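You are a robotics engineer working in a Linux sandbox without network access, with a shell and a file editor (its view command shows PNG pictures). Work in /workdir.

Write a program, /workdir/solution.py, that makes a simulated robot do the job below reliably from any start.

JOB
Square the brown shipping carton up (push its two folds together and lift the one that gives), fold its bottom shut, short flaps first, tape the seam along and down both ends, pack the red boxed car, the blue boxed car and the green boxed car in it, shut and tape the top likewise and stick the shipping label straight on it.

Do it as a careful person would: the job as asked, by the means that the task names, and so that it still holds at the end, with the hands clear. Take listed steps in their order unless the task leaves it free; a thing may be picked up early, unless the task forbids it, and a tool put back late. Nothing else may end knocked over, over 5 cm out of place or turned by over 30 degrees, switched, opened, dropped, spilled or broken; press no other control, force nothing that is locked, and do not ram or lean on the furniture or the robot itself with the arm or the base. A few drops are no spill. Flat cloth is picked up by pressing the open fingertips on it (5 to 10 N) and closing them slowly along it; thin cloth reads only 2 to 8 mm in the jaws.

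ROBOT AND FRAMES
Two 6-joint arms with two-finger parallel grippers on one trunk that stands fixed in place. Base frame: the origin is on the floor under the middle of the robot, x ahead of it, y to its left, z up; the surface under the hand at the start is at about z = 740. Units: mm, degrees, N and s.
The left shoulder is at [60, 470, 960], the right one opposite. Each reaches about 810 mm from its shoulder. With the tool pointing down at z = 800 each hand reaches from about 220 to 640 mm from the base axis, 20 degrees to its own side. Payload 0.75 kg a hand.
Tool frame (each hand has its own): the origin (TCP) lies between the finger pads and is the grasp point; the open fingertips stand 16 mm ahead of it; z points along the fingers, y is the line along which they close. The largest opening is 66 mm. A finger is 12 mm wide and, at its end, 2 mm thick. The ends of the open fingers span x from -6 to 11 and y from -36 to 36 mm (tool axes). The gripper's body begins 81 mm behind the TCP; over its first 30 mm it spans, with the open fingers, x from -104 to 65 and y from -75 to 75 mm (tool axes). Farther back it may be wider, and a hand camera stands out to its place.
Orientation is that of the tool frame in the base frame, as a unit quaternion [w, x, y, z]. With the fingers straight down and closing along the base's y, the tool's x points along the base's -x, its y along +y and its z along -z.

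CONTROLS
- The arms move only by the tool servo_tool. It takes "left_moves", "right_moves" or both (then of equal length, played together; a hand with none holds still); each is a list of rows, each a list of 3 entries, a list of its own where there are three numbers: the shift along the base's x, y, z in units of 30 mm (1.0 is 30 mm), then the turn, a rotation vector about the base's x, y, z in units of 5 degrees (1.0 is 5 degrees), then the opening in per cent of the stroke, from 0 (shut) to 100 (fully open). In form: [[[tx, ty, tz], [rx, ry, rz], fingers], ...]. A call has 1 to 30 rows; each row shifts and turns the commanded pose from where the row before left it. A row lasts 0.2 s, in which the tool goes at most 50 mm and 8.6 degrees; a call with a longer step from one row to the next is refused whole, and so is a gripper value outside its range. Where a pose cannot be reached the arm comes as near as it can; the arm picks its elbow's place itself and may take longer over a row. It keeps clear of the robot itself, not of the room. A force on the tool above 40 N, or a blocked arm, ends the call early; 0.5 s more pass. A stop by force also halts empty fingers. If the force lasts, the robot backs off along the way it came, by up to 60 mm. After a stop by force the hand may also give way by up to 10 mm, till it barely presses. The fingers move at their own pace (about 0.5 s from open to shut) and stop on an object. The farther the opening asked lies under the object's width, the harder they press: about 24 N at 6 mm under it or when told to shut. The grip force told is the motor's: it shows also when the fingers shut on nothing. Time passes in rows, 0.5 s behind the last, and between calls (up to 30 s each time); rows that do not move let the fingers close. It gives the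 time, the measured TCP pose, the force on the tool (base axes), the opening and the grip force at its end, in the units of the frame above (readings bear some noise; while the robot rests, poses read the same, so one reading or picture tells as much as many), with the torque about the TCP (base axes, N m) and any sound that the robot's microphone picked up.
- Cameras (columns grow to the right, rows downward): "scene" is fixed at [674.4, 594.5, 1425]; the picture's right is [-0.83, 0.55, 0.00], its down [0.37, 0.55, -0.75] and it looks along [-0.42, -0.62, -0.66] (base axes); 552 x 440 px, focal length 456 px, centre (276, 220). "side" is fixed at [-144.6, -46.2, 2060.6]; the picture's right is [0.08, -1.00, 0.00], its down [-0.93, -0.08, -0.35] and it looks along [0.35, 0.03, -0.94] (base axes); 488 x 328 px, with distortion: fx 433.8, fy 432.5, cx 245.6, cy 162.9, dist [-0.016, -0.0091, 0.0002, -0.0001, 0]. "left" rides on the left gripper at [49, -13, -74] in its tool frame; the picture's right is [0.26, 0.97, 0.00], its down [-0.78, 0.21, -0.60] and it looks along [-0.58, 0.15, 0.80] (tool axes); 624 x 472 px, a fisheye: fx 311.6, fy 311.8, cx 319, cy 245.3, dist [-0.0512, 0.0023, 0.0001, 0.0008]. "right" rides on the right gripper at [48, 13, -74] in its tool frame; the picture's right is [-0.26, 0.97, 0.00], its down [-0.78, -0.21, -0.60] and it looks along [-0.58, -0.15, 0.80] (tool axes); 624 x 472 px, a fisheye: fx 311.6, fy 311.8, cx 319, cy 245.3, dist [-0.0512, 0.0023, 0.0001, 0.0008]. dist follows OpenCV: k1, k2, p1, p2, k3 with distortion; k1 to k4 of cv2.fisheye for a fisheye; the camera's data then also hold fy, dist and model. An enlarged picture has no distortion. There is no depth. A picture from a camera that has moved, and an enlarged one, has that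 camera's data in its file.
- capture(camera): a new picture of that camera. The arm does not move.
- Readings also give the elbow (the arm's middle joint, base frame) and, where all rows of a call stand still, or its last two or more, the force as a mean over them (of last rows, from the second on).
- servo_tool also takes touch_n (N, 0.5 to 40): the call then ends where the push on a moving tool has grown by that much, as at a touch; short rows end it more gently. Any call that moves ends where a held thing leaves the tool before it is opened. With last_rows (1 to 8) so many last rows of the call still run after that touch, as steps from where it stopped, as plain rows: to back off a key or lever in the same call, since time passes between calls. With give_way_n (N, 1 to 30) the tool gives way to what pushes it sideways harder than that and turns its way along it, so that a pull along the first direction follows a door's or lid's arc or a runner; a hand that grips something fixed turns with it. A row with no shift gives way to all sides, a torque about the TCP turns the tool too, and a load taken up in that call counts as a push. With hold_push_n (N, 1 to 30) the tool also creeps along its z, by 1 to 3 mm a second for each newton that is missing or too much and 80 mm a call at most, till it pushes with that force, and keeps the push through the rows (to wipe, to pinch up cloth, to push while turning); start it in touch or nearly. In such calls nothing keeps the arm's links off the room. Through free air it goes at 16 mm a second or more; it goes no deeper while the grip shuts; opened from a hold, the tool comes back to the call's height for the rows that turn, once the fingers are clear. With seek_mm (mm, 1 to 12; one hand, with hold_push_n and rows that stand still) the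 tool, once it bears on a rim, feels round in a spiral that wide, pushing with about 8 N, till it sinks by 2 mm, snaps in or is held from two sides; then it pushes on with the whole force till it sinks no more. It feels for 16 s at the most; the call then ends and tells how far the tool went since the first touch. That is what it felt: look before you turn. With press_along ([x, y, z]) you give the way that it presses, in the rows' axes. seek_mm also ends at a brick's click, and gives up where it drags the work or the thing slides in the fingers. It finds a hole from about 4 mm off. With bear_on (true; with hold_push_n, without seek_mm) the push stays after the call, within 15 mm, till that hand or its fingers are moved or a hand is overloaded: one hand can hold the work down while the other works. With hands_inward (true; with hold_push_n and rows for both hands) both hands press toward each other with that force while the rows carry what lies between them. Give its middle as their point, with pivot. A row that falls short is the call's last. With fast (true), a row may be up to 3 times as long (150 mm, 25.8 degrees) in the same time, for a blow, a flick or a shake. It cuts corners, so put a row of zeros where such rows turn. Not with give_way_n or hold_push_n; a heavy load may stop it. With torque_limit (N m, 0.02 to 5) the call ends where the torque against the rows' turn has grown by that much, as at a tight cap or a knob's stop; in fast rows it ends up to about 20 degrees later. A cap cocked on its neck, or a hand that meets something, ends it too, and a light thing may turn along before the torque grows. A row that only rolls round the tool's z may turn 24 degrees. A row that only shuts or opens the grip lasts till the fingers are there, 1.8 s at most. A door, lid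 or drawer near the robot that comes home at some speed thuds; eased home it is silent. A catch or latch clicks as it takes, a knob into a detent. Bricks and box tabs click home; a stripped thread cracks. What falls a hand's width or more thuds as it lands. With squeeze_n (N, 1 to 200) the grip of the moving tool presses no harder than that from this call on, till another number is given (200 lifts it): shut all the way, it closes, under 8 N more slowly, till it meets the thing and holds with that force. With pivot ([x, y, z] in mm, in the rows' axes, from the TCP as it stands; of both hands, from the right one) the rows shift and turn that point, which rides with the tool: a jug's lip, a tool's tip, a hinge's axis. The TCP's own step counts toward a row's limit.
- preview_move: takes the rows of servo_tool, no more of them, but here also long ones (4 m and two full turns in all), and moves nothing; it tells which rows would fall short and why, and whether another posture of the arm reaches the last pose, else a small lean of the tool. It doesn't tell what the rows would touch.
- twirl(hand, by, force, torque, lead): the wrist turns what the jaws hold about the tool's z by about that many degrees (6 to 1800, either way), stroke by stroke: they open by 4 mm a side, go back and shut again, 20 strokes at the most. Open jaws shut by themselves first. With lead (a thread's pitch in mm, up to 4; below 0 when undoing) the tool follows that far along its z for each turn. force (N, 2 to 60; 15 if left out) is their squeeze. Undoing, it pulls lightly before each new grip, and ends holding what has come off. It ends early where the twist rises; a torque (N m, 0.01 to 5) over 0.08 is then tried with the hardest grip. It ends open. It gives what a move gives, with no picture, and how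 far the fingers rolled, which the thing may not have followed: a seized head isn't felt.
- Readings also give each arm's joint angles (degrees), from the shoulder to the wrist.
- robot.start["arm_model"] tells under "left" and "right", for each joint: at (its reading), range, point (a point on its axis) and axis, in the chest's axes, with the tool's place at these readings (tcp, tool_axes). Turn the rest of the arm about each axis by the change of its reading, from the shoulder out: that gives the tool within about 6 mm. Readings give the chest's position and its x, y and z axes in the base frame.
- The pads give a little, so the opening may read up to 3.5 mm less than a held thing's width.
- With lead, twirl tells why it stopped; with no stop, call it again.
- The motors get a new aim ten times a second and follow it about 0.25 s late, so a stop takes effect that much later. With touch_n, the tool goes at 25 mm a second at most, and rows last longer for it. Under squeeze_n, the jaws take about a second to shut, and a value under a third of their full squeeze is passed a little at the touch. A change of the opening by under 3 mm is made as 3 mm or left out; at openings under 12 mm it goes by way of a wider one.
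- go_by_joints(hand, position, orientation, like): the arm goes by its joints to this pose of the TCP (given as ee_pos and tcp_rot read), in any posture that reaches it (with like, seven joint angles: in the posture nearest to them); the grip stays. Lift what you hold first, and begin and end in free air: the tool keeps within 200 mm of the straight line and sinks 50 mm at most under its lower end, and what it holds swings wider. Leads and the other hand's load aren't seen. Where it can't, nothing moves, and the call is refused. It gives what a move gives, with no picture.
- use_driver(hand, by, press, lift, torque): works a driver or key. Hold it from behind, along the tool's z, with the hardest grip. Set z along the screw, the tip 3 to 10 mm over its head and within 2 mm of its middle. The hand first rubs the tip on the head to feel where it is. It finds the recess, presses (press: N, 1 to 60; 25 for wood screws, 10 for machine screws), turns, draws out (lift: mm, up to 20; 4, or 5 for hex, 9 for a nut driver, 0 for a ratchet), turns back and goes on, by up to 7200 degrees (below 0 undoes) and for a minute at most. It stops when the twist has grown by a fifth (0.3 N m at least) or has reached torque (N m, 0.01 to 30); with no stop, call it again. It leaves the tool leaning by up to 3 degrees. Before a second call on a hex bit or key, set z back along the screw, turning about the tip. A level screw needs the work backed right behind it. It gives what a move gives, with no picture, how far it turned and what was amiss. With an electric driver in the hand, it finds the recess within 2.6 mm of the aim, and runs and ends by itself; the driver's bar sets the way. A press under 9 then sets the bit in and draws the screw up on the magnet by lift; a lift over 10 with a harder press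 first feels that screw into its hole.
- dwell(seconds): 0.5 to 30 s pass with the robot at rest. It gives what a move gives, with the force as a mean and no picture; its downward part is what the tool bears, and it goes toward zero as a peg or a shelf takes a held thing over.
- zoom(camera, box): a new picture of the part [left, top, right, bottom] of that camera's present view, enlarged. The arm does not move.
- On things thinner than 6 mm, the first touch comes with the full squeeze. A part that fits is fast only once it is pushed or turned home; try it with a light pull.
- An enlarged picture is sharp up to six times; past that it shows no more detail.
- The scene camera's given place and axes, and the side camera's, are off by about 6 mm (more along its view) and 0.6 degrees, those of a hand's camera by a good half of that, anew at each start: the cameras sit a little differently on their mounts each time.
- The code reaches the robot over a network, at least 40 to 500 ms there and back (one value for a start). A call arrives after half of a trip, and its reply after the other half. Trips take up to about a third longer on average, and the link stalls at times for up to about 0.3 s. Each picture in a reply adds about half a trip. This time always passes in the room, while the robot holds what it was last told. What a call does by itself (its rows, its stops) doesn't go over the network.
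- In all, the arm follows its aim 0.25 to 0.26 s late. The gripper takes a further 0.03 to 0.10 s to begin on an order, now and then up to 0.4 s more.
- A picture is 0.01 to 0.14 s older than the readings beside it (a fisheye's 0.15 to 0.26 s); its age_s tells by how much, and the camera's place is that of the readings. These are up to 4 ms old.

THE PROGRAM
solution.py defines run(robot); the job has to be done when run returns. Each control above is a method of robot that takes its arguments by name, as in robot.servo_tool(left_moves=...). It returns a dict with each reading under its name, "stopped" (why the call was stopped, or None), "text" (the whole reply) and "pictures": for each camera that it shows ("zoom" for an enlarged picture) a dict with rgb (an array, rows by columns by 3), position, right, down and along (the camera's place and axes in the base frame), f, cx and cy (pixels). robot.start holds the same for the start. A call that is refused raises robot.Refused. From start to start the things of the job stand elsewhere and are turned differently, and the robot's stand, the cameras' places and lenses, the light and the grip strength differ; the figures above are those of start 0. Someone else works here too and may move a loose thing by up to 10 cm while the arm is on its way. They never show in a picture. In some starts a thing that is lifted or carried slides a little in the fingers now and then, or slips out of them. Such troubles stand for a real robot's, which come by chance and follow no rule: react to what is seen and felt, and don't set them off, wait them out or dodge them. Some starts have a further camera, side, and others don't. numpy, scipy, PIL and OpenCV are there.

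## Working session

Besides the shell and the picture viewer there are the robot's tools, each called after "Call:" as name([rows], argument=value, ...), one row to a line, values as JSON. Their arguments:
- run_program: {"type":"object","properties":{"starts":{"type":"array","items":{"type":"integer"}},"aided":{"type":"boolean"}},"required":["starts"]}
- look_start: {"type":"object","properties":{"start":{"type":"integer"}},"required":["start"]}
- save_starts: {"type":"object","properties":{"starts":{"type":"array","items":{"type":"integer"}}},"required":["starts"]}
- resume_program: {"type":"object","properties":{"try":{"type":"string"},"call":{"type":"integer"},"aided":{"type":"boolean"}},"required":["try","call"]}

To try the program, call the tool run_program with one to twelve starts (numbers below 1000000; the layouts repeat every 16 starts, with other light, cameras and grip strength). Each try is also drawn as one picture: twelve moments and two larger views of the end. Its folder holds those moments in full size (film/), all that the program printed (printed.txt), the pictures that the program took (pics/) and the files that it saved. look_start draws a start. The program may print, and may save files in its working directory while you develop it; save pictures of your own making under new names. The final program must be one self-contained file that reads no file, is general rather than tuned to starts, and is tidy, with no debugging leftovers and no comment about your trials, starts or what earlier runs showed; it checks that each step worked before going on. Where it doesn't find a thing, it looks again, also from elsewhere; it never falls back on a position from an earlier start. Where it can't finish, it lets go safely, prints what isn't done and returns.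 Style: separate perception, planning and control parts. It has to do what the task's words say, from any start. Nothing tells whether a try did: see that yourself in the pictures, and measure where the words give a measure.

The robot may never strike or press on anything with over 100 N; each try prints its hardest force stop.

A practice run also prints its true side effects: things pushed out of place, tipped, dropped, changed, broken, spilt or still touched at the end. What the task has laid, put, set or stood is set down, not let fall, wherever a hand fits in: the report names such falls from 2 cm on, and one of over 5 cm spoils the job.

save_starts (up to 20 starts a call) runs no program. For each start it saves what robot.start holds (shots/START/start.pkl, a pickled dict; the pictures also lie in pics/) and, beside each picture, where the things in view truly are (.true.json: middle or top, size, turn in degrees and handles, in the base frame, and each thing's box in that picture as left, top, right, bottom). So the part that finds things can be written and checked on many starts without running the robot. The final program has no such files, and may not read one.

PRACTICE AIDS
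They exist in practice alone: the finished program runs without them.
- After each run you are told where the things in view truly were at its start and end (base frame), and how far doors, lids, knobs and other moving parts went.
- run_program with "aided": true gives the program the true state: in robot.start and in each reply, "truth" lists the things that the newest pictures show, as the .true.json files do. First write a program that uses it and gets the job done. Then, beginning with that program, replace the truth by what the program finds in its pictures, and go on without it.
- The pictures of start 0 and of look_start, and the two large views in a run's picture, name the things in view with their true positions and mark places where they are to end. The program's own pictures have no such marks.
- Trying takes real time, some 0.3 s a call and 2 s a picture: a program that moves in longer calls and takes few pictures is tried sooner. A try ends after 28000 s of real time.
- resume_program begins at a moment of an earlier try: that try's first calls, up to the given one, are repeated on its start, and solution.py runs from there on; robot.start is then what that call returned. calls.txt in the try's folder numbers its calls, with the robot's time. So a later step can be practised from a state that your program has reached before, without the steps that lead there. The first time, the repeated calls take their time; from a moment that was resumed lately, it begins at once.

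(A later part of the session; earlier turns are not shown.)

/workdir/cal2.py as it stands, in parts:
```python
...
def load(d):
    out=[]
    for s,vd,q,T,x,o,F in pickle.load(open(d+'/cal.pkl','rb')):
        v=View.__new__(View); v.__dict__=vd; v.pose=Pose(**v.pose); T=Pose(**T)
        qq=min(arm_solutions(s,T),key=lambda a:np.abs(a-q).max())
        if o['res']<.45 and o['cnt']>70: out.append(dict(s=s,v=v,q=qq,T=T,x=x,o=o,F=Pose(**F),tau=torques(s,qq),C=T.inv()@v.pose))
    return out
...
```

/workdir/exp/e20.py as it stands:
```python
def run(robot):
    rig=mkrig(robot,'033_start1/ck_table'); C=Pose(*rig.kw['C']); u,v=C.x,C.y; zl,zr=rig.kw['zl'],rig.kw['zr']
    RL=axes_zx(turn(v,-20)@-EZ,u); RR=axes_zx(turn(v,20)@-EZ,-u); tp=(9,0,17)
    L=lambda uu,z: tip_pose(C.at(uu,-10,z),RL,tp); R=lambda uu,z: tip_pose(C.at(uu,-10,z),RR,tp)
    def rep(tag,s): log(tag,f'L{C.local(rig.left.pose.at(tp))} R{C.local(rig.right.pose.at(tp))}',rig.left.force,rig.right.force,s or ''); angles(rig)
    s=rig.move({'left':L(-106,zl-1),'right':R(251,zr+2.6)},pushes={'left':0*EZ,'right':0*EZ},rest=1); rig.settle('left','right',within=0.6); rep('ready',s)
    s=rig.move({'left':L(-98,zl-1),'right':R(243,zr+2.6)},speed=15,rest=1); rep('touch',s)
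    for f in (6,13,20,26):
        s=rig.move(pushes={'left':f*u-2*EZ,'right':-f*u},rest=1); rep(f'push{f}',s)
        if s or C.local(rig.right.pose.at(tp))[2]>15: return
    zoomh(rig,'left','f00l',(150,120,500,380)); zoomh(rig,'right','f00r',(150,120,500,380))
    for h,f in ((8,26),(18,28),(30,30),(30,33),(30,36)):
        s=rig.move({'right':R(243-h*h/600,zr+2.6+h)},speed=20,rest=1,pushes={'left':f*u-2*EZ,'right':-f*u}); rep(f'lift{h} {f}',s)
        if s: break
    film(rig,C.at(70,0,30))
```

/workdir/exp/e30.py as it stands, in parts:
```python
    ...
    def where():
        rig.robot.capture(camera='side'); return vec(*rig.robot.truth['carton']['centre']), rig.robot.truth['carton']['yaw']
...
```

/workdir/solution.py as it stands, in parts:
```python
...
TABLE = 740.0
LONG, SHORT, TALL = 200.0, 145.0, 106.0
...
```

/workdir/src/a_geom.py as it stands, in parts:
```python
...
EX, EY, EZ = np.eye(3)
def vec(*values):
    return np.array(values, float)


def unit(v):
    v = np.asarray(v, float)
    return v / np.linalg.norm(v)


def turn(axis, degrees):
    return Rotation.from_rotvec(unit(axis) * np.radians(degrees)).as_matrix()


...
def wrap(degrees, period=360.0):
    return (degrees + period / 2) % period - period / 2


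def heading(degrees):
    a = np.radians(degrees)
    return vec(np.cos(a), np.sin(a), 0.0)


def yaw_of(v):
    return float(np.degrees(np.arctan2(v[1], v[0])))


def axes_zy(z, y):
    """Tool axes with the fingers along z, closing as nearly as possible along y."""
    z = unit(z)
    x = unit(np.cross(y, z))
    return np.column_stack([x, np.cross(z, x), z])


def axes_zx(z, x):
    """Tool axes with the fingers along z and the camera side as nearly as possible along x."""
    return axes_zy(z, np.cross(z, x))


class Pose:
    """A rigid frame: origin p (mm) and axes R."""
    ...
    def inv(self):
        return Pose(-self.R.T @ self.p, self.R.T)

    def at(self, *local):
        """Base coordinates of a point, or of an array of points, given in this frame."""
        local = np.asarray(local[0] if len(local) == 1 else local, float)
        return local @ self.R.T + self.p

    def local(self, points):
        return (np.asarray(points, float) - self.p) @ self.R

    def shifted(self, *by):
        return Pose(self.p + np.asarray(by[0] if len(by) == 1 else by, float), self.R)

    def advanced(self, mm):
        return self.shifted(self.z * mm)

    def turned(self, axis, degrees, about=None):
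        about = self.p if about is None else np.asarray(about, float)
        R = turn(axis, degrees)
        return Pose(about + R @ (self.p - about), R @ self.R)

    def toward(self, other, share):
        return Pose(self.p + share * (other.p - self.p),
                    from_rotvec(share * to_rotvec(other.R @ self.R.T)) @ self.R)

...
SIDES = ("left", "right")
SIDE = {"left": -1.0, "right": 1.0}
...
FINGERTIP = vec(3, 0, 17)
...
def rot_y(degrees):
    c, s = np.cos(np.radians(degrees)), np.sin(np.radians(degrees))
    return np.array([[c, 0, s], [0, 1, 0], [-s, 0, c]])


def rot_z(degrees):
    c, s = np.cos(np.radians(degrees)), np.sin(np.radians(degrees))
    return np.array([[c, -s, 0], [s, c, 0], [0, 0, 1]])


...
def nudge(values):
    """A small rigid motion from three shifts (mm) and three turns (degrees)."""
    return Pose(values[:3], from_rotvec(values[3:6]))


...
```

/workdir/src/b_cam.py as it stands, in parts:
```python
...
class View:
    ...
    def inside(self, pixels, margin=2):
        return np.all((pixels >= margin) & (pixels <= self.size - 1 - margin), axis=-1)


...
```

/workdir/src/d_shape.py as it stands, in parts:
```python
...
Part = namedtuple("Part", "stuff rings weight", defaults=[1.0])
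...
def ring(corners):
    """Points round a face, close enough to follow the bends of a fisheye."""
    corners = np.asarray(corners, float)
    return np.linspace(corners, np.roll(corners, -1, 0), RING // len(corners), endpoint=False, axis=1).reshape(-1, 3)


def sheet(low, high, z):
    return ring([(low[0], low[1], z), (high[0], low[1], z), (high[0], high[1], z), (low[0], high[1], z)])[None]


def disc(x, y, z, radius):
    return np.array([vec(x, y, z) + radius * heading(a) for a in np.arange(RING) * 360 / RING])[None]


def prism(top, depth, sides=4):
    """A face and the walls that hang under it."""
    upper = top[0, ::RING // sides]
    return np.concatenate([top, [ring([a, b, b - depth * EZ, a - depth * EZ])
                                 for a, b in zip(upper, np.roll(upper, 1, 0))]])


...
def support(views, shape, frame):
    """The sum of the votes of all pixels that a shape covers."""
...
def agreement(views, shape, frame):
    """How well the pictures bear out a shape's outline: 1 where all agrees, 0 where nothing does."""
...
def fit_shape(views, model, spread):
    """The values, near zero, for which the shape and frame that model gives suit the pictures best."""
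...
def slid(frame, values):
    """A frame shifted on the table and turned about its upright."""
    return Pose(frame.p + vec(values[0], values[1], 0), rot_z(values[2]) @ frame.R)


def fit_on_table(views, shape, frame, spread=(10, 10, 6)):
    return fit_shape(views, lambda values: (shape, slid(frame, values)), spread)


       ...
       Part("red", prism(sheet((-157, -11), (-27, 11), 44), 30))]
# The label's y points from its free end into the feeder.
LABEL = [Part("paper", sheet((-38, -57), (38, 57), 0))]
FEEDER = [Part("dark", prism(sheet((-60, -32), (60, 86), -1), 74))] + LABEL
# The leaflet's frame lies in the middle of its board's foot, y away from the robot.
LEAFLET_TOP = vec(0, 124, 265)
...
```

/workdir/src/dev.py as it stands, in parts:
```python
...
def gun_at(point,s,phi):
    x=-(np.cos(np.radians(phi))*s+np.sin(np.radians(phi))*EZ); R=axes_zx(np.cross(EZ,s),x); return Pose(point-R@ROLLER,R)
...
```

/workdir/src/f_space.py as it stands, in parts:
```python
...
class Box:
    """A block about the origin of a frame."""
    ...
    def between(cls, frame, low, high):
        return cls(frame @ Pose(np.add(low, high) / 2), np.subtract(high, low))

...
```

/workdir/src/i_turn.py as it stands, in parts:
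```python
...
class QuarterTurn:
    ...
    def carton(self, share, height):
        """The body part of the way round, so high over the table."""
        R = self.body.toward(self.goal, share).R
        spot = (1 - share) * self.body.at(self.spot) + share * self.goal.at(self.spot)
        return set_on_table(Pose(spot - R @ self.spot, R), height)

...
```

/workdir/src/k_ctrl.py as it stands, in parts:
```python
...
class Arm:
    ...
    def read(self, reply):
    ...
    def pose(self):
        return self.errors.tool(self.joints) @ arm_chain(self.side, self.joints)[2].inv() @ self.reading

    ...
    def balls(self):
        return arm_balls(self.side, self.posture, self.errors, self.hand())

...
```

View /workdir/m.png

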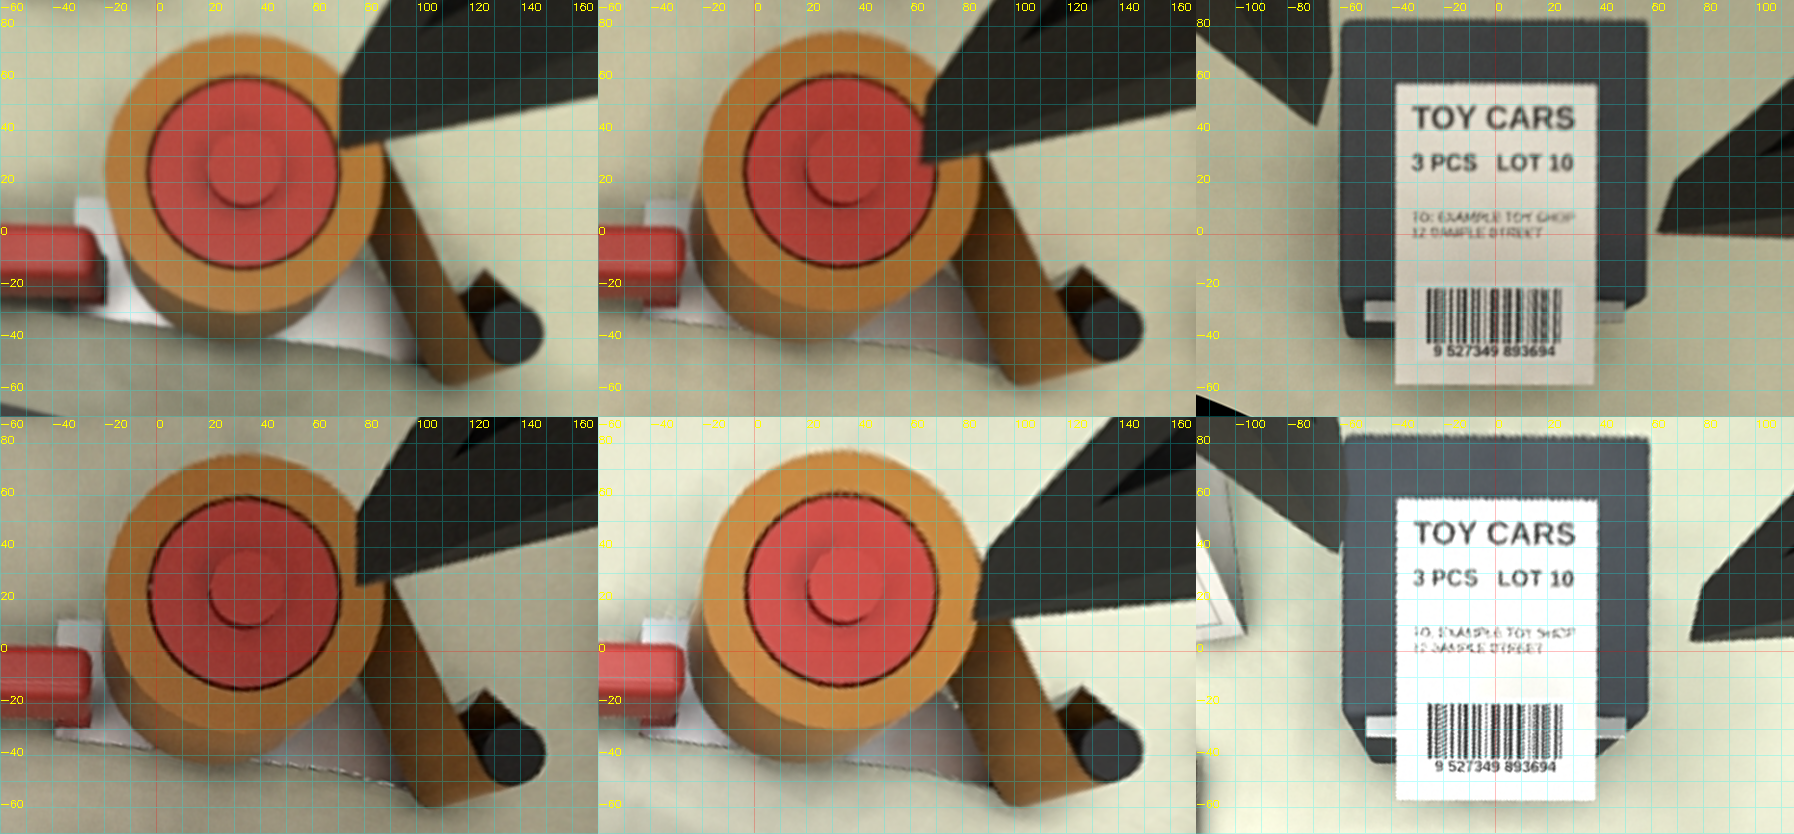

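```bash
cd /workdir; python3 - <<'EOF'
s=open('src/d_shape.py').read()
i=s.index('GUN = ['); j=s.index("# The label's y")
s=s[:i]+'''GUN = [Part("tape", np.concatenate([prism(disc(34, 25, 53.5, 53), 48, 12),
                                    [ring([(82, 46, 5), (127, -42, 5), (127, -42, 53), (82, 46, 53)])]])),
       Part("red", disc(34, 25, 53.5, 36.5)), Part("red", prism(sheet((-155, -10), (-27, 10), 44), 30))]
'''+s[j:]
s=s.replace('sheet((-60, -32), (60, 86), -1), 74','sheet((-59, -26), (59, 83), -1), 74')
open('src/d_shape.py','w').write(s)
EOF
cut -c1-260 exp/e20.py | sed -n 2,14p; grep -n "t[0-9.]*$" runs/041_start1/log.txt | tail -12 | cut -c1-120; cut -c1-150 runs/048_start1/log.txt | head -16;  cut -c1-170 runs/055_start1/log.txt | grep -v '^ ' | head -12; cut -c1-170 runs/074_start1/log.txt | grep -A1 -e sym -e dwell | tail -22 | grep -v '^--' | paste - - | cut -c1-200
```

```text
    rig=mkrig(robot,'033_start1/ck_table'); C=Pose(*rig.kw['C']); u,v=C.x,C.y; zl,zr=rig.kw['zl'],rig.kw['zr']
    RL=axes_zx(turn(v,-20)@-EZ,u); RR=axes_zx(turn(v,20)@-EZ,-u); tp=(9,0,17)
    L=lambda uu,z: tip_pose(C.at(uu,-10,z),RL,tp); R=lambda uu,z: tip_pose(C.at(uu,-10,z),RR,tp)
    def rep(tag,s): log(tag,f'L{C.local(rig.left.pose.at(tp))} R{C.local(rig.right.pose.at(tp))}',rig.left.force,rig.right.force,s or ''); angles(rig)
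    s=rig.move({'left':L(-106,zl-1),'right':R(251,zr+2.6)},pushes={'left':0*EZ,'right':0*EZ},rest=1); rig.settle('left','right',within=0.6); rep('ready',s)
    s=rig.move({'left':L(-98,zl-1),'right':R(243,zr+2.6)},speed=15,rest=1); rep('touch',s)
    for f in (6,13,20,26):
        s=rig.move(pushes={'left':f*u-2*EZ,'right':-f*u},rest=1); rep(f'push{f}',s)
        if s or C.local(rig.right.pose.at(tp))[2]>15: return
    zoomh(rig,'left','f00l',(150,120,500,380)); zoomh(rig,'right','f00r',(150,120,500,380))
    for h,f in ((8,26),(18,28),(30,30),(30,33),(30,36)):
        s=rig.move({'right':R(243-h*h/600,zr+2.6+h)},speed=20,rest=1,pushes={'left':f*u-2*EZ,'right':-f*u}); rep(f'lift{h} {f}',s)
        if s: break
2:     lw=99.9 carton[440, 58, 904] y-115 t42
5:     lw=100.1 carton[426, 61, 902] y-131 t53
8:     lw=100.8 carton[400, 65, 918] y-140 t70
11:     lw=101.9 carton[382, 69, 934] y-143 t90
14:     lw=110.2 carton[377, 64, 915] y-145 t90
17:     lw=114.5 carton[375, 60, 876] y-146 t90
20:     lw=115.7 carton[374, 59, 866] y-146 t90
23:     lw=108.7 carton[378, 65, 866] y-144 t90
25:     lw=101.9 carton[384, 70, 866] y-142 t90
27:     lw=92.6 carton[389, 76, 866] y-139 t90
29:     lw=79.9 carton[397, 82, 866] y-135 t90
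31:     lw=79.9 carton[397, 82, 866] y-135 t90
th105 f3.2 #96 d=204.7 (109) eL[5.4 0.2 1.5] eR[-2.7 -5.7  2.4] felt 4.1 2.5 gaps [104, 61] 
     lw=111.5 carton[349, 31, 905] y-120 t90
th124 f3.2 #98 d=160.4 (127) eL[4.6 0.6 1.6] eR[-2.2 -5.3  1.4] felt 4.2 4.6 gaps [99, 54] 
     lw=130 carton[349, 13, 895] y-125 t90
th135 f3.2 #100 d=147.6 (133) eL[-2.2  4.3  1.2] eR[3.5 6.6 1.1] felt 9.9 8.1 gaps [94, 52] 
     lw=135 carton[357, 6, 890] y-124 t90
th115 f2 #102 d=182.6 (119) eL[5.  1.5 2.9] eR[-2.2 -3.2  1.7] felt 2.3 2.9 gaps [84, 40] 
     lw=120.8 carton[349, 22, 880] y-122 t90
th102 f1 #104 d=216.1 (104) eL[3.7 1.7 3.8] eR[-0.8 -0.9  2.7] felt 4.4 3.2 gaps [71, 29] 
     lw=106.7 carton[352, 34, 866] y-118 t90
th92 f0 #106 d=238.7 (94) eL[3.6 2.4 2.6] eR[-0.2  0.7  3.2] felt 1.1 3.4 gaps [69, 27] 
     lw=96.1 carton[354, 42, 866] y-115 t90
th40 f0 #108 d=321.0 (44) eL[2.9 2.5 3. ] eR[ 0.3 -1.  -0.1] felt -0.8 1.8 gaps [54, 23] 
     lw=92.4 carton[355, 45, 866] y-114 t90
[424.1  17.5 866. ] -114.00000000000001
tight left [17 44 72 75 92 67] m26 carton:11 green boxed car:109 blue boxed car:112 | [  17   44   72 -105  -93 -113] m12 carton:11 green boxed car:10
sym21 11 #176 e [[3, 9, -2], [2, -1, -2]] F [[-1, -13, -4], [-2, 4, -3]] gap 106 
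dwell #178 e [[2, 4, -1], [1, 0, -1]] F [[-2, -11, -3], [-1, 1, 0]] gap 106 
dwell #180 e [[0, 1, -1], [1, 1, -1]] F [[0, -10, -3], [-2, -4, 1]] gap 106 
dwell #182 e [[-1, -3, -1], [0, 2, 0]] F [[-2, -8, -2], [-2, -6, 2]] gap 106 
dwell #184 e [[-1, -4, -1], [-1, 2, -1]] F [[-3, -8, -2], [-1, -3, 1]] gap 106 
sym21 6 #186 e [[-1, -3, -1], [-1, 1, -1]] F [[-2, -3, 0], [-1, -6, 1]] gap 106 
sym24 14 #188 e [[-1, -2, -1], [-1, 1, -1]] F [[-2, -11, -3], [-2, -4, -1]] gap 101 
sym21 6 #190 e [[-2, -4, -1], [-1, 0, -1]] F [[1, -5, -2], [0, 1, -2]] gap 106 
sym24 14 #192 e [[-2, -4, -1], [-2, 1, -1]] F [[-3, -10, -4], [0, 11, -9]] gap 101 
sym21 6 #194 e [[-2, -6, -2], [-2, 1, -1]] F [[-5, -2, 0], [1, 4, 0]] gap 106 
sym24 14 #196 e [[-2, -5, -2], [-2, 1, -1]] F [[-2, -10, -4], [0, 7, -9]] gap 101 
sym21 6 #198 e [[-2, -6, -1], [-2, 1, -1]] F [[-1, -3, -1], [1, 7, -3]] gap 106 
MARK sym call 514 clock 792.4	sym-20 0 #515 e [[0, -1, -2], [-1, -1, -1]] F [[0, 0, 0], [0, 4, -2]] ft [18, 7] gap 195  
     bbf=90 btf=-20.8 fbf=90 ftf=-18.3 lbf=89.7 ltf=79.2 lw=89.7 rtf=79.4 carton[359, -90, 795] y151 t90	sym-10 5 #517 e [[-2, -7, 0], [-1, 1, 2]] F [[-2, -2, 0], [1, 3, 0]] ft [15, 9] gap 174  
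     bbf=90 btf=-6.6 fbf=90 ftf=-6.4 lbf=89.7 ltf=79.2 lw=89.7 rtf=79.4 carton[359, -90, 795] y152 t90	sym8 5 #519 e [[-1, -5, -1], [0, 2, 1]] F [[-2, -3, -1], [0, 3, -4]] ft [8, 8] gap 134  
     bbf=90 btf=9.9 fbf=90 ftf=12.1 lbf=89.7 ltf=79.2 lw=89.7 rtf=79.4 carton[359, -90, 795] y152 t90	sym17 7 #521 e [[1, 2, -1], [1, 0, 0]] F [[-1, -7, -2], [0, 16, -9]] ft [15, 9] gap 114  
     bbf=90 btf=16.1 fbf=90 ftf=16.3 lbf=89.7 ltf=79.5 lw=89.9 rtf=79.6 carton[360, -88, 795] y151 t90	sym21 11 #523 e [[3, 8, -1], [4, -2, -1]] F [[-3, -11, -4], [-1, 13, -6]] ft [13, 15] gap 106  
     bbf=90 btf=17.1 fbf=90 ftf=17.3 lbf=89.7 ltf=79.9 lw=89.9 rtf=79.9 carton[363, -87, 795] y152 t90	sym24 14 #525 e [[3, 11, -1], [4, -2, -1]] F [[1, -17, -7], [-1, 17, -8]] ft [16, 28] gap 101  
     bbf=90 btf=18.2 fbf=90 ftf=18.5 lbf=89.7 ltf=80.4 lw=89.9 rtf=80.4 carton[364, -86, 795] y152 t90	dwell #527 e [[1, 4, -3], [0, 2, 1]] F [[-1, -13, -5], [0, 7, -5]] ft [15, 18] gap 101  
     bbf=90 btf=24.1 fbf=90 ftf=23.9 lbf=89.7 ltf=82.7 lw=89.9 rtf=82.8 carton[363, -86, 795] y152 t90	dwell #529 e [[-2, -4, -5], [-4, 3, -1]] F [[-3, -10, -3], [1, 2, -1]] ft [11, 10] gap 101  
     bbf=90 btf=29.9 fbf=90 ftf=29.6 lbf=89.7 ltf=84.2 lw=89.9 rtf=84.2 carton[356, -87, 795] y151 t90	dwell #531 e [[-3, -7, -6], [-5, 3, -2]] F [[-3, -9, -2], [1, 1, 0]] ft [9, 9] gap 101  
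     bbf=90 btf=32.5 fbf=90 ftf=31.2 lbf=89.7 ltf=84.7 lw=89.9 rtf=84.8 carton[355, -88, 795] y151 t90	dwell #533 e [[-3, -9, -7], [-5, 4, -2]] F [[-4, -8, -1], [1, 0, 0]] ft [8, 7] gap 101  
     bbf=90 btf=34.3 fbf=90 ftf=31.6 lbf=89.7 ltf=84.9 lw=89.9 rtf=85.1 carton[355, -88, 795] y151 t90	
```

```bash
cd /workdir; sed -n '/^def run/,$p' runs/033_start1/solution.py | cut -c1-250 | head -12; cut -c1-130 runs/040_start1/log.txt | paste - - | cut -c1-190 | head -8
```

```text
def run(robot):
    rig=mkrig(robot,'023_start1/ck_cal'); C=Pose(*rig.kw['C']); u,v=C.x,C.y
    RL=axes_zx(turn(v,-20)@-EZ,u); RR=axes_zx(turn(v,20)@-EZ,-u); tp=(9,0,17)
    L=lambda uu,z: tip_pose(C.at(uu,-10,z),RL,tp); R=lambda uu,z: tip_pose(C.at(uu,-10,z),RR,tp)
    tight(rig,'left',L(-106,4)); tight(rig,'right',R(251,4))
    rig.go('left',L(-106,25),grip=50); rig.go('right',R(251,25),grip=50); rig.settle('left','right')
    rig.move({'left':L(-106,4),'right':R(251,4)},speed=40); rig.move(pushes={'left':-6*EZ,'right':-6*EZ},rest=1)
    zl,zr=[C.local(a.pose.at(tp))[2] for a in (rig.left,rig.right)]; st(rig,f'table {zl:.1f} {zr:.1f}')
    checkpoint(rig,'table',C=(C.p,C.R),zl=zl,zr=zr)
    def rep(tag,s): st(rig,tag+f' L{C.local(rig.left.pose.at(tp))} R{C.local(rig.right.pose.at(tp))}',s); angles(rig)
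    s=rig.move({'left':L(-106,zl),'right':R(251,zr+4.8)},pushes={'left':0*EZ,'right':0*EZ},rest=1); rig.settle('left','right',within=0.6); rep('ready',s)
    s=rig.move({'left':L(-100,zl),'right':R(245,zr+4.8)},speed=15,pushes={'left':4*u,'right':-4*u},rest=1); rep('touch',s)
th8 f15 #65 d=343.4 (11) eL[4.2 3.5 4.7] eR[ 3.7  5.6 -0.7] felt 16.0 19.4 gaps [-1, -3] 	     lw=9.3 carton[494, 63, 744] y-103 t1
th16 f14.5 #67 d=340.6 (18) eL[3.3 2.5 2.1] eR[2.2 5.7 1.8] felt 15.2 24.1 gaps [-1, 9] 	     lw=17.3 carton[494, 64, 743] y-103 t1
th25 f12 #69 d=335.4 (27) eL[3.  2.8 2.6] eR[1.2 4.1 3.3] felt 12.0 12.0 gaps [-2, 24] 	     lw=27.5 carton[493, 64, 743] y-103 t1
th35 f8 #71 d=324.6 (40) eL[ 5.5  8.  17.2] eR[3.6 5.  4.1] felt 7.5 8.7 gaps [-17, 47] 	     lw=42.5 carton[496, 60, 751] y-104 t5
th45 f6 #73 d=326.6 (38) eL[-5.2  4.2  0.8] eR[2.  4.7 0.5] felt 10.5 10.7 gaps [53, 26] 	     lw=38.9 carton[498, 75, 770] y-103 t16
th60 f4.5 #75 d=289.1 (67) eL[ 7.1 -1.  -0.2] eR[-3.8 -1.8 -0. ] felt 4.7 6.9 gaps [102, 65] 	     lw=67.6 carton[490, 62, 800] y-103 t28
th75 f4 #77 d=266.6 (80) eL[ 5.4 -0.2  0.4] eR[-3.8 -1.  -1.1] felt 4.5 -0.7 gaps [123, 103] 	     lw=80.3 carton[489, 57, 833] y-103 t33
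th90 f3.5 #79 d=237.5 (95) eL[ 6.6 -0.8  3.4] eR[-2.9 -1.9 -0.3] felt 3.9 3.8 gaps [136, 121] 	     lw=95 carton[487, 48, 858] y-103 t39
```

```bash
cd /workdir; mkdir -p old; cp -r src old/src1; rm src/h_fold.py src/i_turn.py src/j_pack.py
cat >> src/d_shape.py <<'EOF'


# ---------------------------------------------------------------- perception: the standing carton
#
# The rim is a frame in the middle of the open end, level with the long flaps' creases, x along the seam.
# Flaps are counted round from the one at +x; a flap's angle is 0 upright and 90 shut.

RIM_ON_FLAPS, RIM_ON_BOTTOM = 179.7, 108.5
CREASES = np.array([(101.9, 0, -3.8), (0, 74.4, 0), (-101.9, 0, -3.8), (0, -74.4, 0)])
HALF_WALLS = vec(103.75, 76.25)
Carton = namedtuple("Carton", "rim depth flaps")


def carton_shape(depth, flaps, skew=0.0):
    faces = [prism(sheet(-HALF_WALLS, HALF_WALLS, 0), depth)]
    for number, angle in enumerate(flaps):
        half = (SHORT, LONG)[number % 2] / 2 - 3
        crease = Pose(CREASES[number], rot_z(90 * number) @ rot_y(-angle))
        faces += [crease.at(ring([(x, -half, 0), (x, half, 0), (x, half, 73.5), (x, -half, 73.5)]))[None]
                  for x in (-1.9, 1.9)]
    faces = np.concatenate(faces)
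    faces[..., 0] += faces[..., 1] * np.tan(np.radians(skew))
    return [Part("card", faces)]


def fit_carton(views, expected):
    """The carton as the pictures show it, how far its walls are out of square, and the agreement."""
    depth, flaps = expected.depth, np.array(expected.flaps, float)
    rim = fit_on_table(views, carton_shape(depth, flaps), expected.rim).frame
    for number in (1, 3, 0, 2):
        def merit(angle):
            trial = np.where(np.arange(4) == number, angle, flaps)
            return support(views, carton_shape(depth, trial), rim) - 8 * abs(angle - expected.flaps[number])

        flaps[number] = max([flaps[number], -35, -18, 0, 18, 36, 54, 72, 90], key=merit)

    def model(values):
        return carton_shape(depth, flaps + vec(0, values[3], 0, values[4]), values[5]), slid(rim, values)

    fit = fit_shape(views, model, (4, 4, 2, 4, 4, 2))
    return Carton(fit.frame, depth, flaps + vec(0, fit.values[3], 0, fit.values[4])), fit.values[5], fit.agreement
EOF
cat > src/h_plan.py <<'EOF'


# ---------------------------------------------------------------- planning: steps and obstacles

# A step: where each hand goes, the force with which it then pushes, and the speed.
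Step = namedtuple("Step", "hands pushes speed", defaults=[None, 40.0])
CAMERA_EDGE, TIP_MIDDLE, BACK_EDGE = vec(9, 0, 17), vec(3.2, 0, 17), vec(-2.5, 0, 17)
SLACK = {side: np.zeros(3) for side in SIDES}


def reaching(point, R, nose=TIP_MIDDLE):
    """The tool pose with these axes that has its nose at a point."""
    return Pose(point - R @ nose, R)


def track(steps, side):
    return [step.hands[side] for step in steps if side in step.hands]


def stations(xs, ys, yaws, height):
    """Frames for the rim to choose from, with a cost for straying from the first."""
    return [(Pose((x, y, TABLE + height), rot_z(yaw)), np.hypot(x - xs[0], y - ys[0]) / 25 + abs(yaw - yaws[0]) / 6)
            for x in xs for y in ys for yaw in yaws]


def carton_box(carton):
    """A block round the carton and its flaps."""
    angles = np.radians(carton.flaps)
    out = 74 * np.maximum(-np.sin(angles), 0) + np.tile(HALF_WALLS + 1.5, 2)
    return Box.between(carton.rim, (-out[2], -out[3], -carton.depth), (out[0], out[1], 3 + 71 * np.cos(angles).max()))


def open_carton_boxes(carton):
    boxes = {}
    for number, angle in enumerate(carton.flaps):
        half = (SHORT, LONG)[number % 2] / 2
        wall = carton.rim @ Pose(CREASES[number], rot_z(90 * number))
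        boxes[f"carton wall {number}"] = Box.between(wall, (-2, -half, -TALL), (2, half, 0))
        boxes[f"carton flap {number}"] = Box.between(wall.turned(wall.y, -angle), (-2, -half, 0), (2, half, 74))
    return boxes


def gun_boxes(gun):
    return {"gun handle": Box.between(gun, (-157, -11, 0), (-20, 11, 45)),
            "gun roll": Box.between(gun, (-20, -30, 0), (88, 79, 58)),
            "gun nose": Box.between(gun, (80, -50, 0), (152, 15, 58))}


def feeder_boxes(label):
    return {"feeder": Box.between(label, (-60, -36, -75), (60, 84, 0)),
            "feeder label": Box.between(label, (-38, -57, -2), (38, -36, 0))}


def leaflet_boxes(leaflet):
    board = leaflet.turned(leaflet.x, -np.degrees(np.arctan2(*LEAFLET_TOP[1:])))
    return {"leaflet": Box.between(board, (-215, -5, -40), (215, 110, 300)),
            "leaflet foot": Box.between(leaflet, (-215, 10, 0), (215, 200, 30))}


# ---------------------------------------------------------------- planning: squaring

DIAGONAL = 36.0


def fold_span(angle):
    """The distance between the two outer folds once the walls have opened by an angle."""
    return np.sqrt(LONG ** 2 + SHORT ** 2 + 2 * LONG * SHORT * np.cos(np.radians(angle)))


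def fold_hands(left, right, fold, left_lean, right_lean):
    """Both hands, fingertips spread along the folds, leaning away from each other."""
    across = unit(right - left)
    down = np.cross(fold, across)
    return {"left": reaching(left, axes_zx(turn(fold, -left_lean) @ down, across), CAMERA_EDGE),
            "right": reaching(right, axes_zx(turn(fold, right_lean) @ down, -across), CAMERA_EDGE)}


def beside_folds(flat, gap, left_height, right_height, lean):
    return fold_hands(flat.at(-LONG / 2 - gap, -10, left_height), flat.at(LONG / 2 + SHORT + gap, -10, right_height),
                      flat.y, lean, lean)


def opening_steps(flat, left_height, right_height, lean):
    """Push the two folds together and lift the right one, which gives."""
    left, right = flat.at(-LONG / 2, -10, left_height), flat.at(LONG / 2 + SHORT, -10, right_height)
    steps = [Step(beside_folds(flat, -2, left_height, right_height, lean), None, 15),
             Step(beside_folds(flat, 0, left_height, right_height, lean),
                  {"left": 11 * flat.x - EZ, "right": -11 * flat.x})]
    for angle, force in ((8, 15), (16, 14.5), (25, 12), (35, 8)):
        right = left + LONG * flat.x + turn(flat.y, -angle) @ flat.x * SHORT
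        push = force * unit(right - left)
        steps.append(Step(fold_hands(left, right, flat.y, lean, lean - 0.4 * angle),
                          {"left": push - EZ, "right": 0.5 * EZ - push}, 30))
    return steps


def standing_steps(flat, station):
    """Lift the opening carton, turn its bottom up, bend it past square so that it stays, and stand it down."""
    first, steps = flat.at(60, -10, 0), []
    swing = wrap(yaw_of(station.x) + DIAGONAL - yaw_of(flat.x))
    for angle, force, height, lean, tip, share in (
            (45, 6, 60, 20, 0, 0), (60, 4.5, 110, 28, 0, 0), (75, 4, 150, 38, 0, 0.1), (90, 3.5, 180, 45, 0, 0.25),
            (95, 3.5, 230, 55, 15, 0.5), (95, 3.5, 230, 70, 40, 0.7), (95, 3.5, 230, 82, 65, 0.85),
            (95, 3.5, 220, 90, 90, 1), (105, 3.2, 190, 90, 90, 1), (124, 3.2, 180, 90, 90, 1),
            (135, 3.2, 175, 90, 90, 1), (115, 2, 165, 90, 90, 1), (102, 1, 152, 90, 90, 1), (92, 0, 150, 90, 90, 1),
            (50, 0, 150, 90, 90, 1)):
        middle = np.append((first + share * (station.p - first))[:2], TABLE + height)
        across = rot_z(share * swing) @ flat.x
        half, fold = across * fold_span(angle) / 2, turn(across, -tip) @ np.cross(EZ, across)
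        steps.append(Step(fold_hands(middle - half, middle + half, fold, lean, lean),
                          {"left": force * across + 0.5 * EZ, "right": 0.5 * EZ - force * across}, 55))
    return steps


# ---------------------------------------------------------------- planning: flaps

class Flap:
    """One flap, by its crease and the level direction that leads out of the carton there."""

    def __init__(self, rim, number):
        self.out, self.crease = rim.R @ heading(90 * number), rim.at(CREASES[number])
        self.along = np.cross(EZ, self.out)

    def inward(self, angle):
        """The direction in which the flap is pushed shut."""
        return turn(self.along, -angle) @ -self.out

    def face(self, angle, radius):
        """A point on the outer face."""
        return self.crease + turn(self.along, -angle) @ EZ * radius - 1.9 * self.inward(angle)

    def hand(self, angle, radius, lean, camera_out=False):
        """The pose in which a hand that leans outward has its fingertips on the flap."""
        R = axes_zx(turn(self.along, lean) @ -EZ, (EZ - self.out) * (-1 if camera_out else 1))
        rocked = 5.8 * abs(np.sin(np.radians(90 - angle - lean)))
        return reaching(self.face(angle, radius), rot_z(20) @ R if camera_out else R).advanced(-rocked)


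def folding_steps(rim, long, strokes, speed=40.0):
    """Both hands fold two facing flaps; a stroke is an angle, a radius, the hands' lean and a force."""
    flaps = {"left": Flap(rim, 1 if long else 2), "right": Flap(rim, 3 if long else 0)}
    return [Step({side: flap.hand(angle, radius, lean, long and side == "right") for side, flap in flaps.items()},
                 {side: force * flap.inward(angle) for side, flap in flaps.items()}, speed)
            for angle, radius, lean, force in strokes]


def short_flap_steps(rim, angle=0.0):
    """Fold the short flaps well past shut, so that they stay down; and come away."""
    away = folding_steps(rim, False, [(100, 40, 29, 3), (50, 42, 29, 0)], 60)
    away.append(Step({side: pose.advanced(-70) for side, pose in away[-1].hands.items()}, SLACK, 120))
    return folding_steps(rim, False, [(angle - 16, 55, 80, 0), (angle, 55, 80, 0), (8, 55, 76, 5), (20, 55, 66, 5),
                                      (40, 55, 48, 5), (65, 53, 30, 5), (92, 42, 28, 5), (112, 40, 29, 6),
                                      (134, 38, 29, 8)]), away


def long_flap_steps(rim, angle=0.0):
    """Bring the long flaps to where they bear on the short ones; shut them from there; and come away."""
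    away = folding_steps(rim, True, [(50, 55, 50, 0), (25, 70, 50, 0)], 60)
    away.append(Step({side: pose.advanced(-40) for side, pose in away[-1].hands.items()}, SLACK, 100))
    return (folding_steps(rim, True, [(angle - 18, 60, 80, 0), (angle, 60, 80, 0), (angle / 2 + 2, 60, 80, 4),
                                      (8, 60, 78, 5), (17, 60, 72, 7), (21, 60, 70, 11), (24, 60, 70, 14)], 20),
            folding_steps(rim, True, [(35, 60, 58, 8), (50, 58, 52, 7), (70, 55, 50, 7), (90, 50, 50, 8)], 30), away)


def spreading_steps(rim):
    """Bend both long flaps outward from inside."""
    flaps = {"left": Flap(rim, 1), "right": Flap(rim, 3)}
    return [Step({side: reaching(flap.face(angle, radius) + (3.8 + gap) * flap.inward(angle),
                                 axes_zx(turn(flap.along, lean) @ -EZ, -flap.out), BACK_EDGE)
                  for side, flap in flaps.items()},
                 {side: -force * flap.inward(angle) for side, flap in flaps.items()})
            for angle, radius, lean, gap, force in ((0, 92, 14, 20, 0), (0, 58, 14, 20, 0), (8, 58, 14, 0, 0),
                                                    (0, 58, 14, 0, 5), (-20, 58, 16, 0, 6), (-45, 58, 25, 0, 6),
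                                                    (-15, 60, 14, 12, 0), (-10, 100, 14, 10, 0))]


def sliding_tracks(carton, goal):
    """Ways for the right hand to pinch the near long flap and slide the carton to a goal, from and to free air."""
    flap, angle = Flap(carton.rim, 3), carton.flaps[3]
    up = turn(flap.along, -angle) @ EZ
    for lean in (0, 12, 24):
        for camera in (1, -1):
            grip = reaching(flap.crease + up * 48, axes_zx(turn(flap.inward(angle), lean) @ -up, camera * carton.rim.x))
            path = [carton.rim.toward(goal, share) @ carton.rim.inv() @ grip for share in np.linspace(0, 1, 7)]
            yield [grip.advanced(-45)] + path + [path[-1].advanced(-45)]


# ---------------------------------------------------------------- planning: turning the carton over
#
# The body is a frame in the middle between the walls, x along the seam and z toward the end that is still open.

BODY_TO_RIM = Pose((0, 0, 53.3))
BODY_CORNERS = np.array([(x, y, z) for x in (-HALF_WALLS[0], HALF_WALLS[0]) for y in (-HALF_WALLS[1], HALF_WALLS[1])
                         for z in (-55.2, 126.4)])


def set_on_table(body, height=0.0):
    return body.shifted(0, 0, TABLE + height - body.at(BODY_CORNERS)[:, 2].min())


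def open_carton(body):
    return Carton(body @ BODY_TO_RIM, RIM_ON_BOTTOM, np.zeros(4))


def quarter_turn(body, goal, spot, last_lean):
    """Both hands press the long walls at one spot and roll the carton over by a right angle."""
    camera, steps = goal.R.T @ -EZ, []
    rolling = [(share, 20, 0, 8, 70) for share in np.linspace(0, 1, 7)]
    for share, height, gap, force, speed in [(0, 0, 25, 0, 40), (0, 0, 0, 0, 40), (0, 0, 0, 8, 40), *rolling,
                                             (1, -2, 0, 7, 30), (1, -2, 0, 0, 30), (1, 5, 25, 0, 40)]:
        R = body.toward(goal, share).R
        carried = set_on_table(Pose((1 - share) * body.at(spot) + share * goal.at(spot) - R @ spot, R), height)
        lean, hands, pushes = last_lean * max(0.0, 4 * share - 3), {}, {}
        for side in SIDES:
            inward = SIDE[side] * np.sign(body.y[1]) * carried.y
            hands[side] = reaching(carried.at(spot) - inward * (HALF_WALLS[1] + gap + 0.1 * lean),
                                   axes_zx(turn(np.cross(EZ, inward), lean) @ inward, R @ camera))
            pushes[side] = force * inward + 0.6 * EZ * (height > 10)
        steps.append(Step(hands, pushes, speed))
    return steps


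def turning_over(body, station, sense):
    """The body on its side and on its bottom at the station, each with the spot that is pressed and the lean."""
    axis = station.y * np.sign(station.y @ body.y)
    down = np.column_stack([np.cross(axis, -EZ), axis, -EZ])
    lying, upright = (set_on_table(Pose(station.p, turn(station.y, sense * angle) @ down)) for angle in (90, 180))
    along = 45 * np.sign(lying.x[2])
    return (lying, vec(along, 0, -21), 0), (upright, vec(along, 0, 37), 12)


# ---------------------------------------------------------------- planning: taping

ROLLER, ROLLER_RADIUS, PINCH = vec(138, -37, 29), 12.5, vec(-41, 0, 20)
ON_WALL, ON_TOP = HALF_WALLS[0] + ROLLER_RADIUS, 1.9 + ROLLER_RADIUS
GUN_BALLS = np.concatenate([
    Box.between(Pose(), (-157, -11, 14), (-27, 11, 44)).balls(), Box.between(Pose(), (-5, -15, 0), (75, 65, 58)).balls(30),
    [(*(vec(34, 25, z) + 39 * heading(a)), 15) for a in range(0, 360, 30) for z in (14, 44)],
    [(x, y, z, r) for x, y, r in ((138, -37, 12.5), (126, -15, 10), (103, -5, 14)) for z in (10, 29, 48)]])


def gun_grip(gun):
    return reaching(gun.at(-36, 0, 13), axes_zx(turn(gun.y, -35) @ -EZ, gun.x), FINGERTIP)


def hanging_gun(values=(0, 0, 0, 0, 0, 0)):
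    """The gun's frame in the tool's: its nose sinks between the pads; values shift and turn it from there."""
    return gun_grip(Pose()).inv() @ Pose(PINCH, rot_y(12)) @ nudge(np.array(values, float)) @ Pose(-PINCH)


def gun_steps(rim, held, strokes, left=None):
    """A stroke gives the roller's place along the seam and over the rim, the gun's slope, and the push."""
    steps = []
    for along, height, slope, ahead, up in strokes:
        R = axes_zx(-rim.y, turn(rim.y, slope) @ rim.x)
        gun = Pose(rim.at(along, 0, height) - R @ ROLLER, R)
        pushes = {"right": up * EZ - ahead * rim.x, **({} if left is None else {"left": left})}
        steps.append(Step({"right": gun @ held.inv()}, pushes, 25))
    return steps


BEFORE_WALL = [(150, -40, 97, 0, 0), (132, -46, 99, 0, 0)]
UP_WALL = [(ON_WALL, -46, 99, 7, 0), (ON_WALL, -25, 96, 7, 2), (ON_WALL, -4, 93, 7, 2), (ON_WALL, -1, 92, 2.5, 2)]
ONTO_TOP = [(ON_WALL, 0, 90, 2.5, 2), (115, 10, 88, 2, 2), (110, 18, 86, 2, 2), (93, 18, 84, 2, 1),
            (93, ON_TOP, 82, 1.5, -9), (45, ON_TOP, 78, 2, -10), (45, ON_TOP, 78, 0.5, -10)]
ALONG_TOP = [(-20, ON_TOP, 56, 2, -10)]
TO_THE_EDGE = [(-96, ON_TOP, 42, 2, -9), (-110, 12, 40, 1.5, -6), (-122, 2, 38, 1, -4), (-124, -8, 37, 1, -2)]
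DOWN_WALL = [(-ON_WALL, -8, 37, -7, -2), (-ON_WALL, -40, 37, -7, -2)]
TEAR_OFF = [(-121, -40, 40, 0, 0), (-150, -10, 45, 0, 0), (-175, 50, 50, 0, 0)]
WHOLE_STROKE = BEFORE_WALL + UP_WALL + ONTO_TOP + ALONG_TOP + TO_THE_EDGE + DOWN_WALL + TEAR_OFF


def over_both_flaps(rim, height, along=-55.0, across=0.0, lean=18.0):
    """The left hand, fingertips spread across the seam."""
    return reaching(rim.at(along, across, height), axes_zx(turn(rim.y, -lean) @ -EZ, -rim.x))


def behind_the_gun(rim, height):
    """The left hand, shut, on the far flap beside the tape."""
    return reaching(rim.at(50, 55, height), axes_zx(turn(rim.R @ heading(210), 22) @ -EZ, -rim.y))


# ---------------------------------------------------------------- planning: packing
#
# A car's frame lies in the middle of its box, x along it. The hand takes it by one end and leans over the other,
# which keeps the hand's body between the flaps.

FLOOR = TABLE + 7.6
BERTHS = ((61.0, 31.0), (-61.0, -31.0), (0.0, 0.0))


def car_grip(car, size, tilt=28.0, offset=-38.0, roll=0.0):
    R = turn(car.x, roll) @ axes_zx(turn(car.y, tilt) @ -car.z, car.x)
    return reaching(car.at(offset, 0, size[2] / 2 - 19), R)


def either_end(car):
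    return [car, car @ Pose(R=rot_z(180))]


def berth(rim, size, number, height):
    """Where a car is let go: across the carton, and at its ends rolled so that the hand leans to the middle."""
    along, roll = BERTHS[number]
    R = turn(rim.y, -roll) @ rim.R @ rot_z(90)
    return Pose(vec(*rim.at(along, 0, 0)[:2], FLOOR + height + np.abs(R[2]) @ size / 2), R)


def packing_track(rim, size, number, held):
    """Over the carton, inside it, and down; the last car stops short so that the fingers open above the others."""
    return [berth(rim, size, number, height) @ held.inv() for height in (190, 70, 9 * (number == 2))]


# ---------------------------------------------------------------- planning: the label

LABEL_BALLS = Box.between(Pose(), (-38, -57, -24), (38, 57, 2)).balls()
LABEL_PINCH = vec(0, -43, 0)


def label_grip(label, pitch, slant, camera):
    """The hand at the label's free end, dipping by pitch and turned by slant in the plane of its pads."""
    plane = turn(label.x, -pitch) @ label.R
    return reaching(label.at(LABEL_PINCH), axes_zy(plane @ heading(90 - slant), -camera * plane[:, 2]))


def held_label(slant, camera):
    return label_grip(Pose(), 0, slant, camera).inv()


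def label_seat(rim, along=0.0):
    """Where the label goes: on the near long flap, lengthwise, between the seam and the edge."""
    return rim @ Pose((along, -31, 2.2), rot_z(90))


def laying_track(seat, held, pitch):
    """The hanging far edge touches first; the hand then sinks and draws back, which unrolls the label."""
    dip = np.radians(pitch + 12)
    touch, poses = 100 * np.sin(dip), []
    for height in (touch + 45, touch + 12, 0.8 * touch, 0.5 * touch, 12):
        pinch = seat.at(0, 57 - np.sqrt(100 ** 2 - min(height, touch) ** 2), height)
        R = turn(seat.x, -pitch) @ seat.R
        poses.append(Pose(pinch - R @ LABEL_PINCH, R) @ held.inv())
    return poses


def on_label(rim, seat, along, height):
    place = rim.local(seat.at(0, along, height))
    return over_both_flaps(rim, place[2], place[0], place[1], 25.0)
EOF
python3 - <<'EOF'
from tl import *
rim=Pose((390,-25,848.5),rot_z(-28)); H=Pose(*pickle.load(open('H.pkl','rb'))); print(H.gap(hanging_gun()), H.at(ROLLER), hanging_gun().at(ROLLER))
print((gun_steps(rim,H,[(100,14,50,0,0)])[0].hands['right']@H).gap(gun_at(rim.at(100,0,14),-rim.x,50)))
Lb=Pose((600,-300,815),rot_z(-80)); print(label_grip(Lb,33,0,-1).gap(reaching(Lb.at(0,-43,0),axes_zx(turn(Lb.x,-33)@Lb.y,-Lb.x))))
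EOF
```

```text
(12.997911350453661, 7.060020588371351) [114.4  36.  158. ] [131.6  36.  133.2]
(5.728578676879116e-14, 1.3223700865355801e-14)
(0.0, 4.460144392385089e-15)
```

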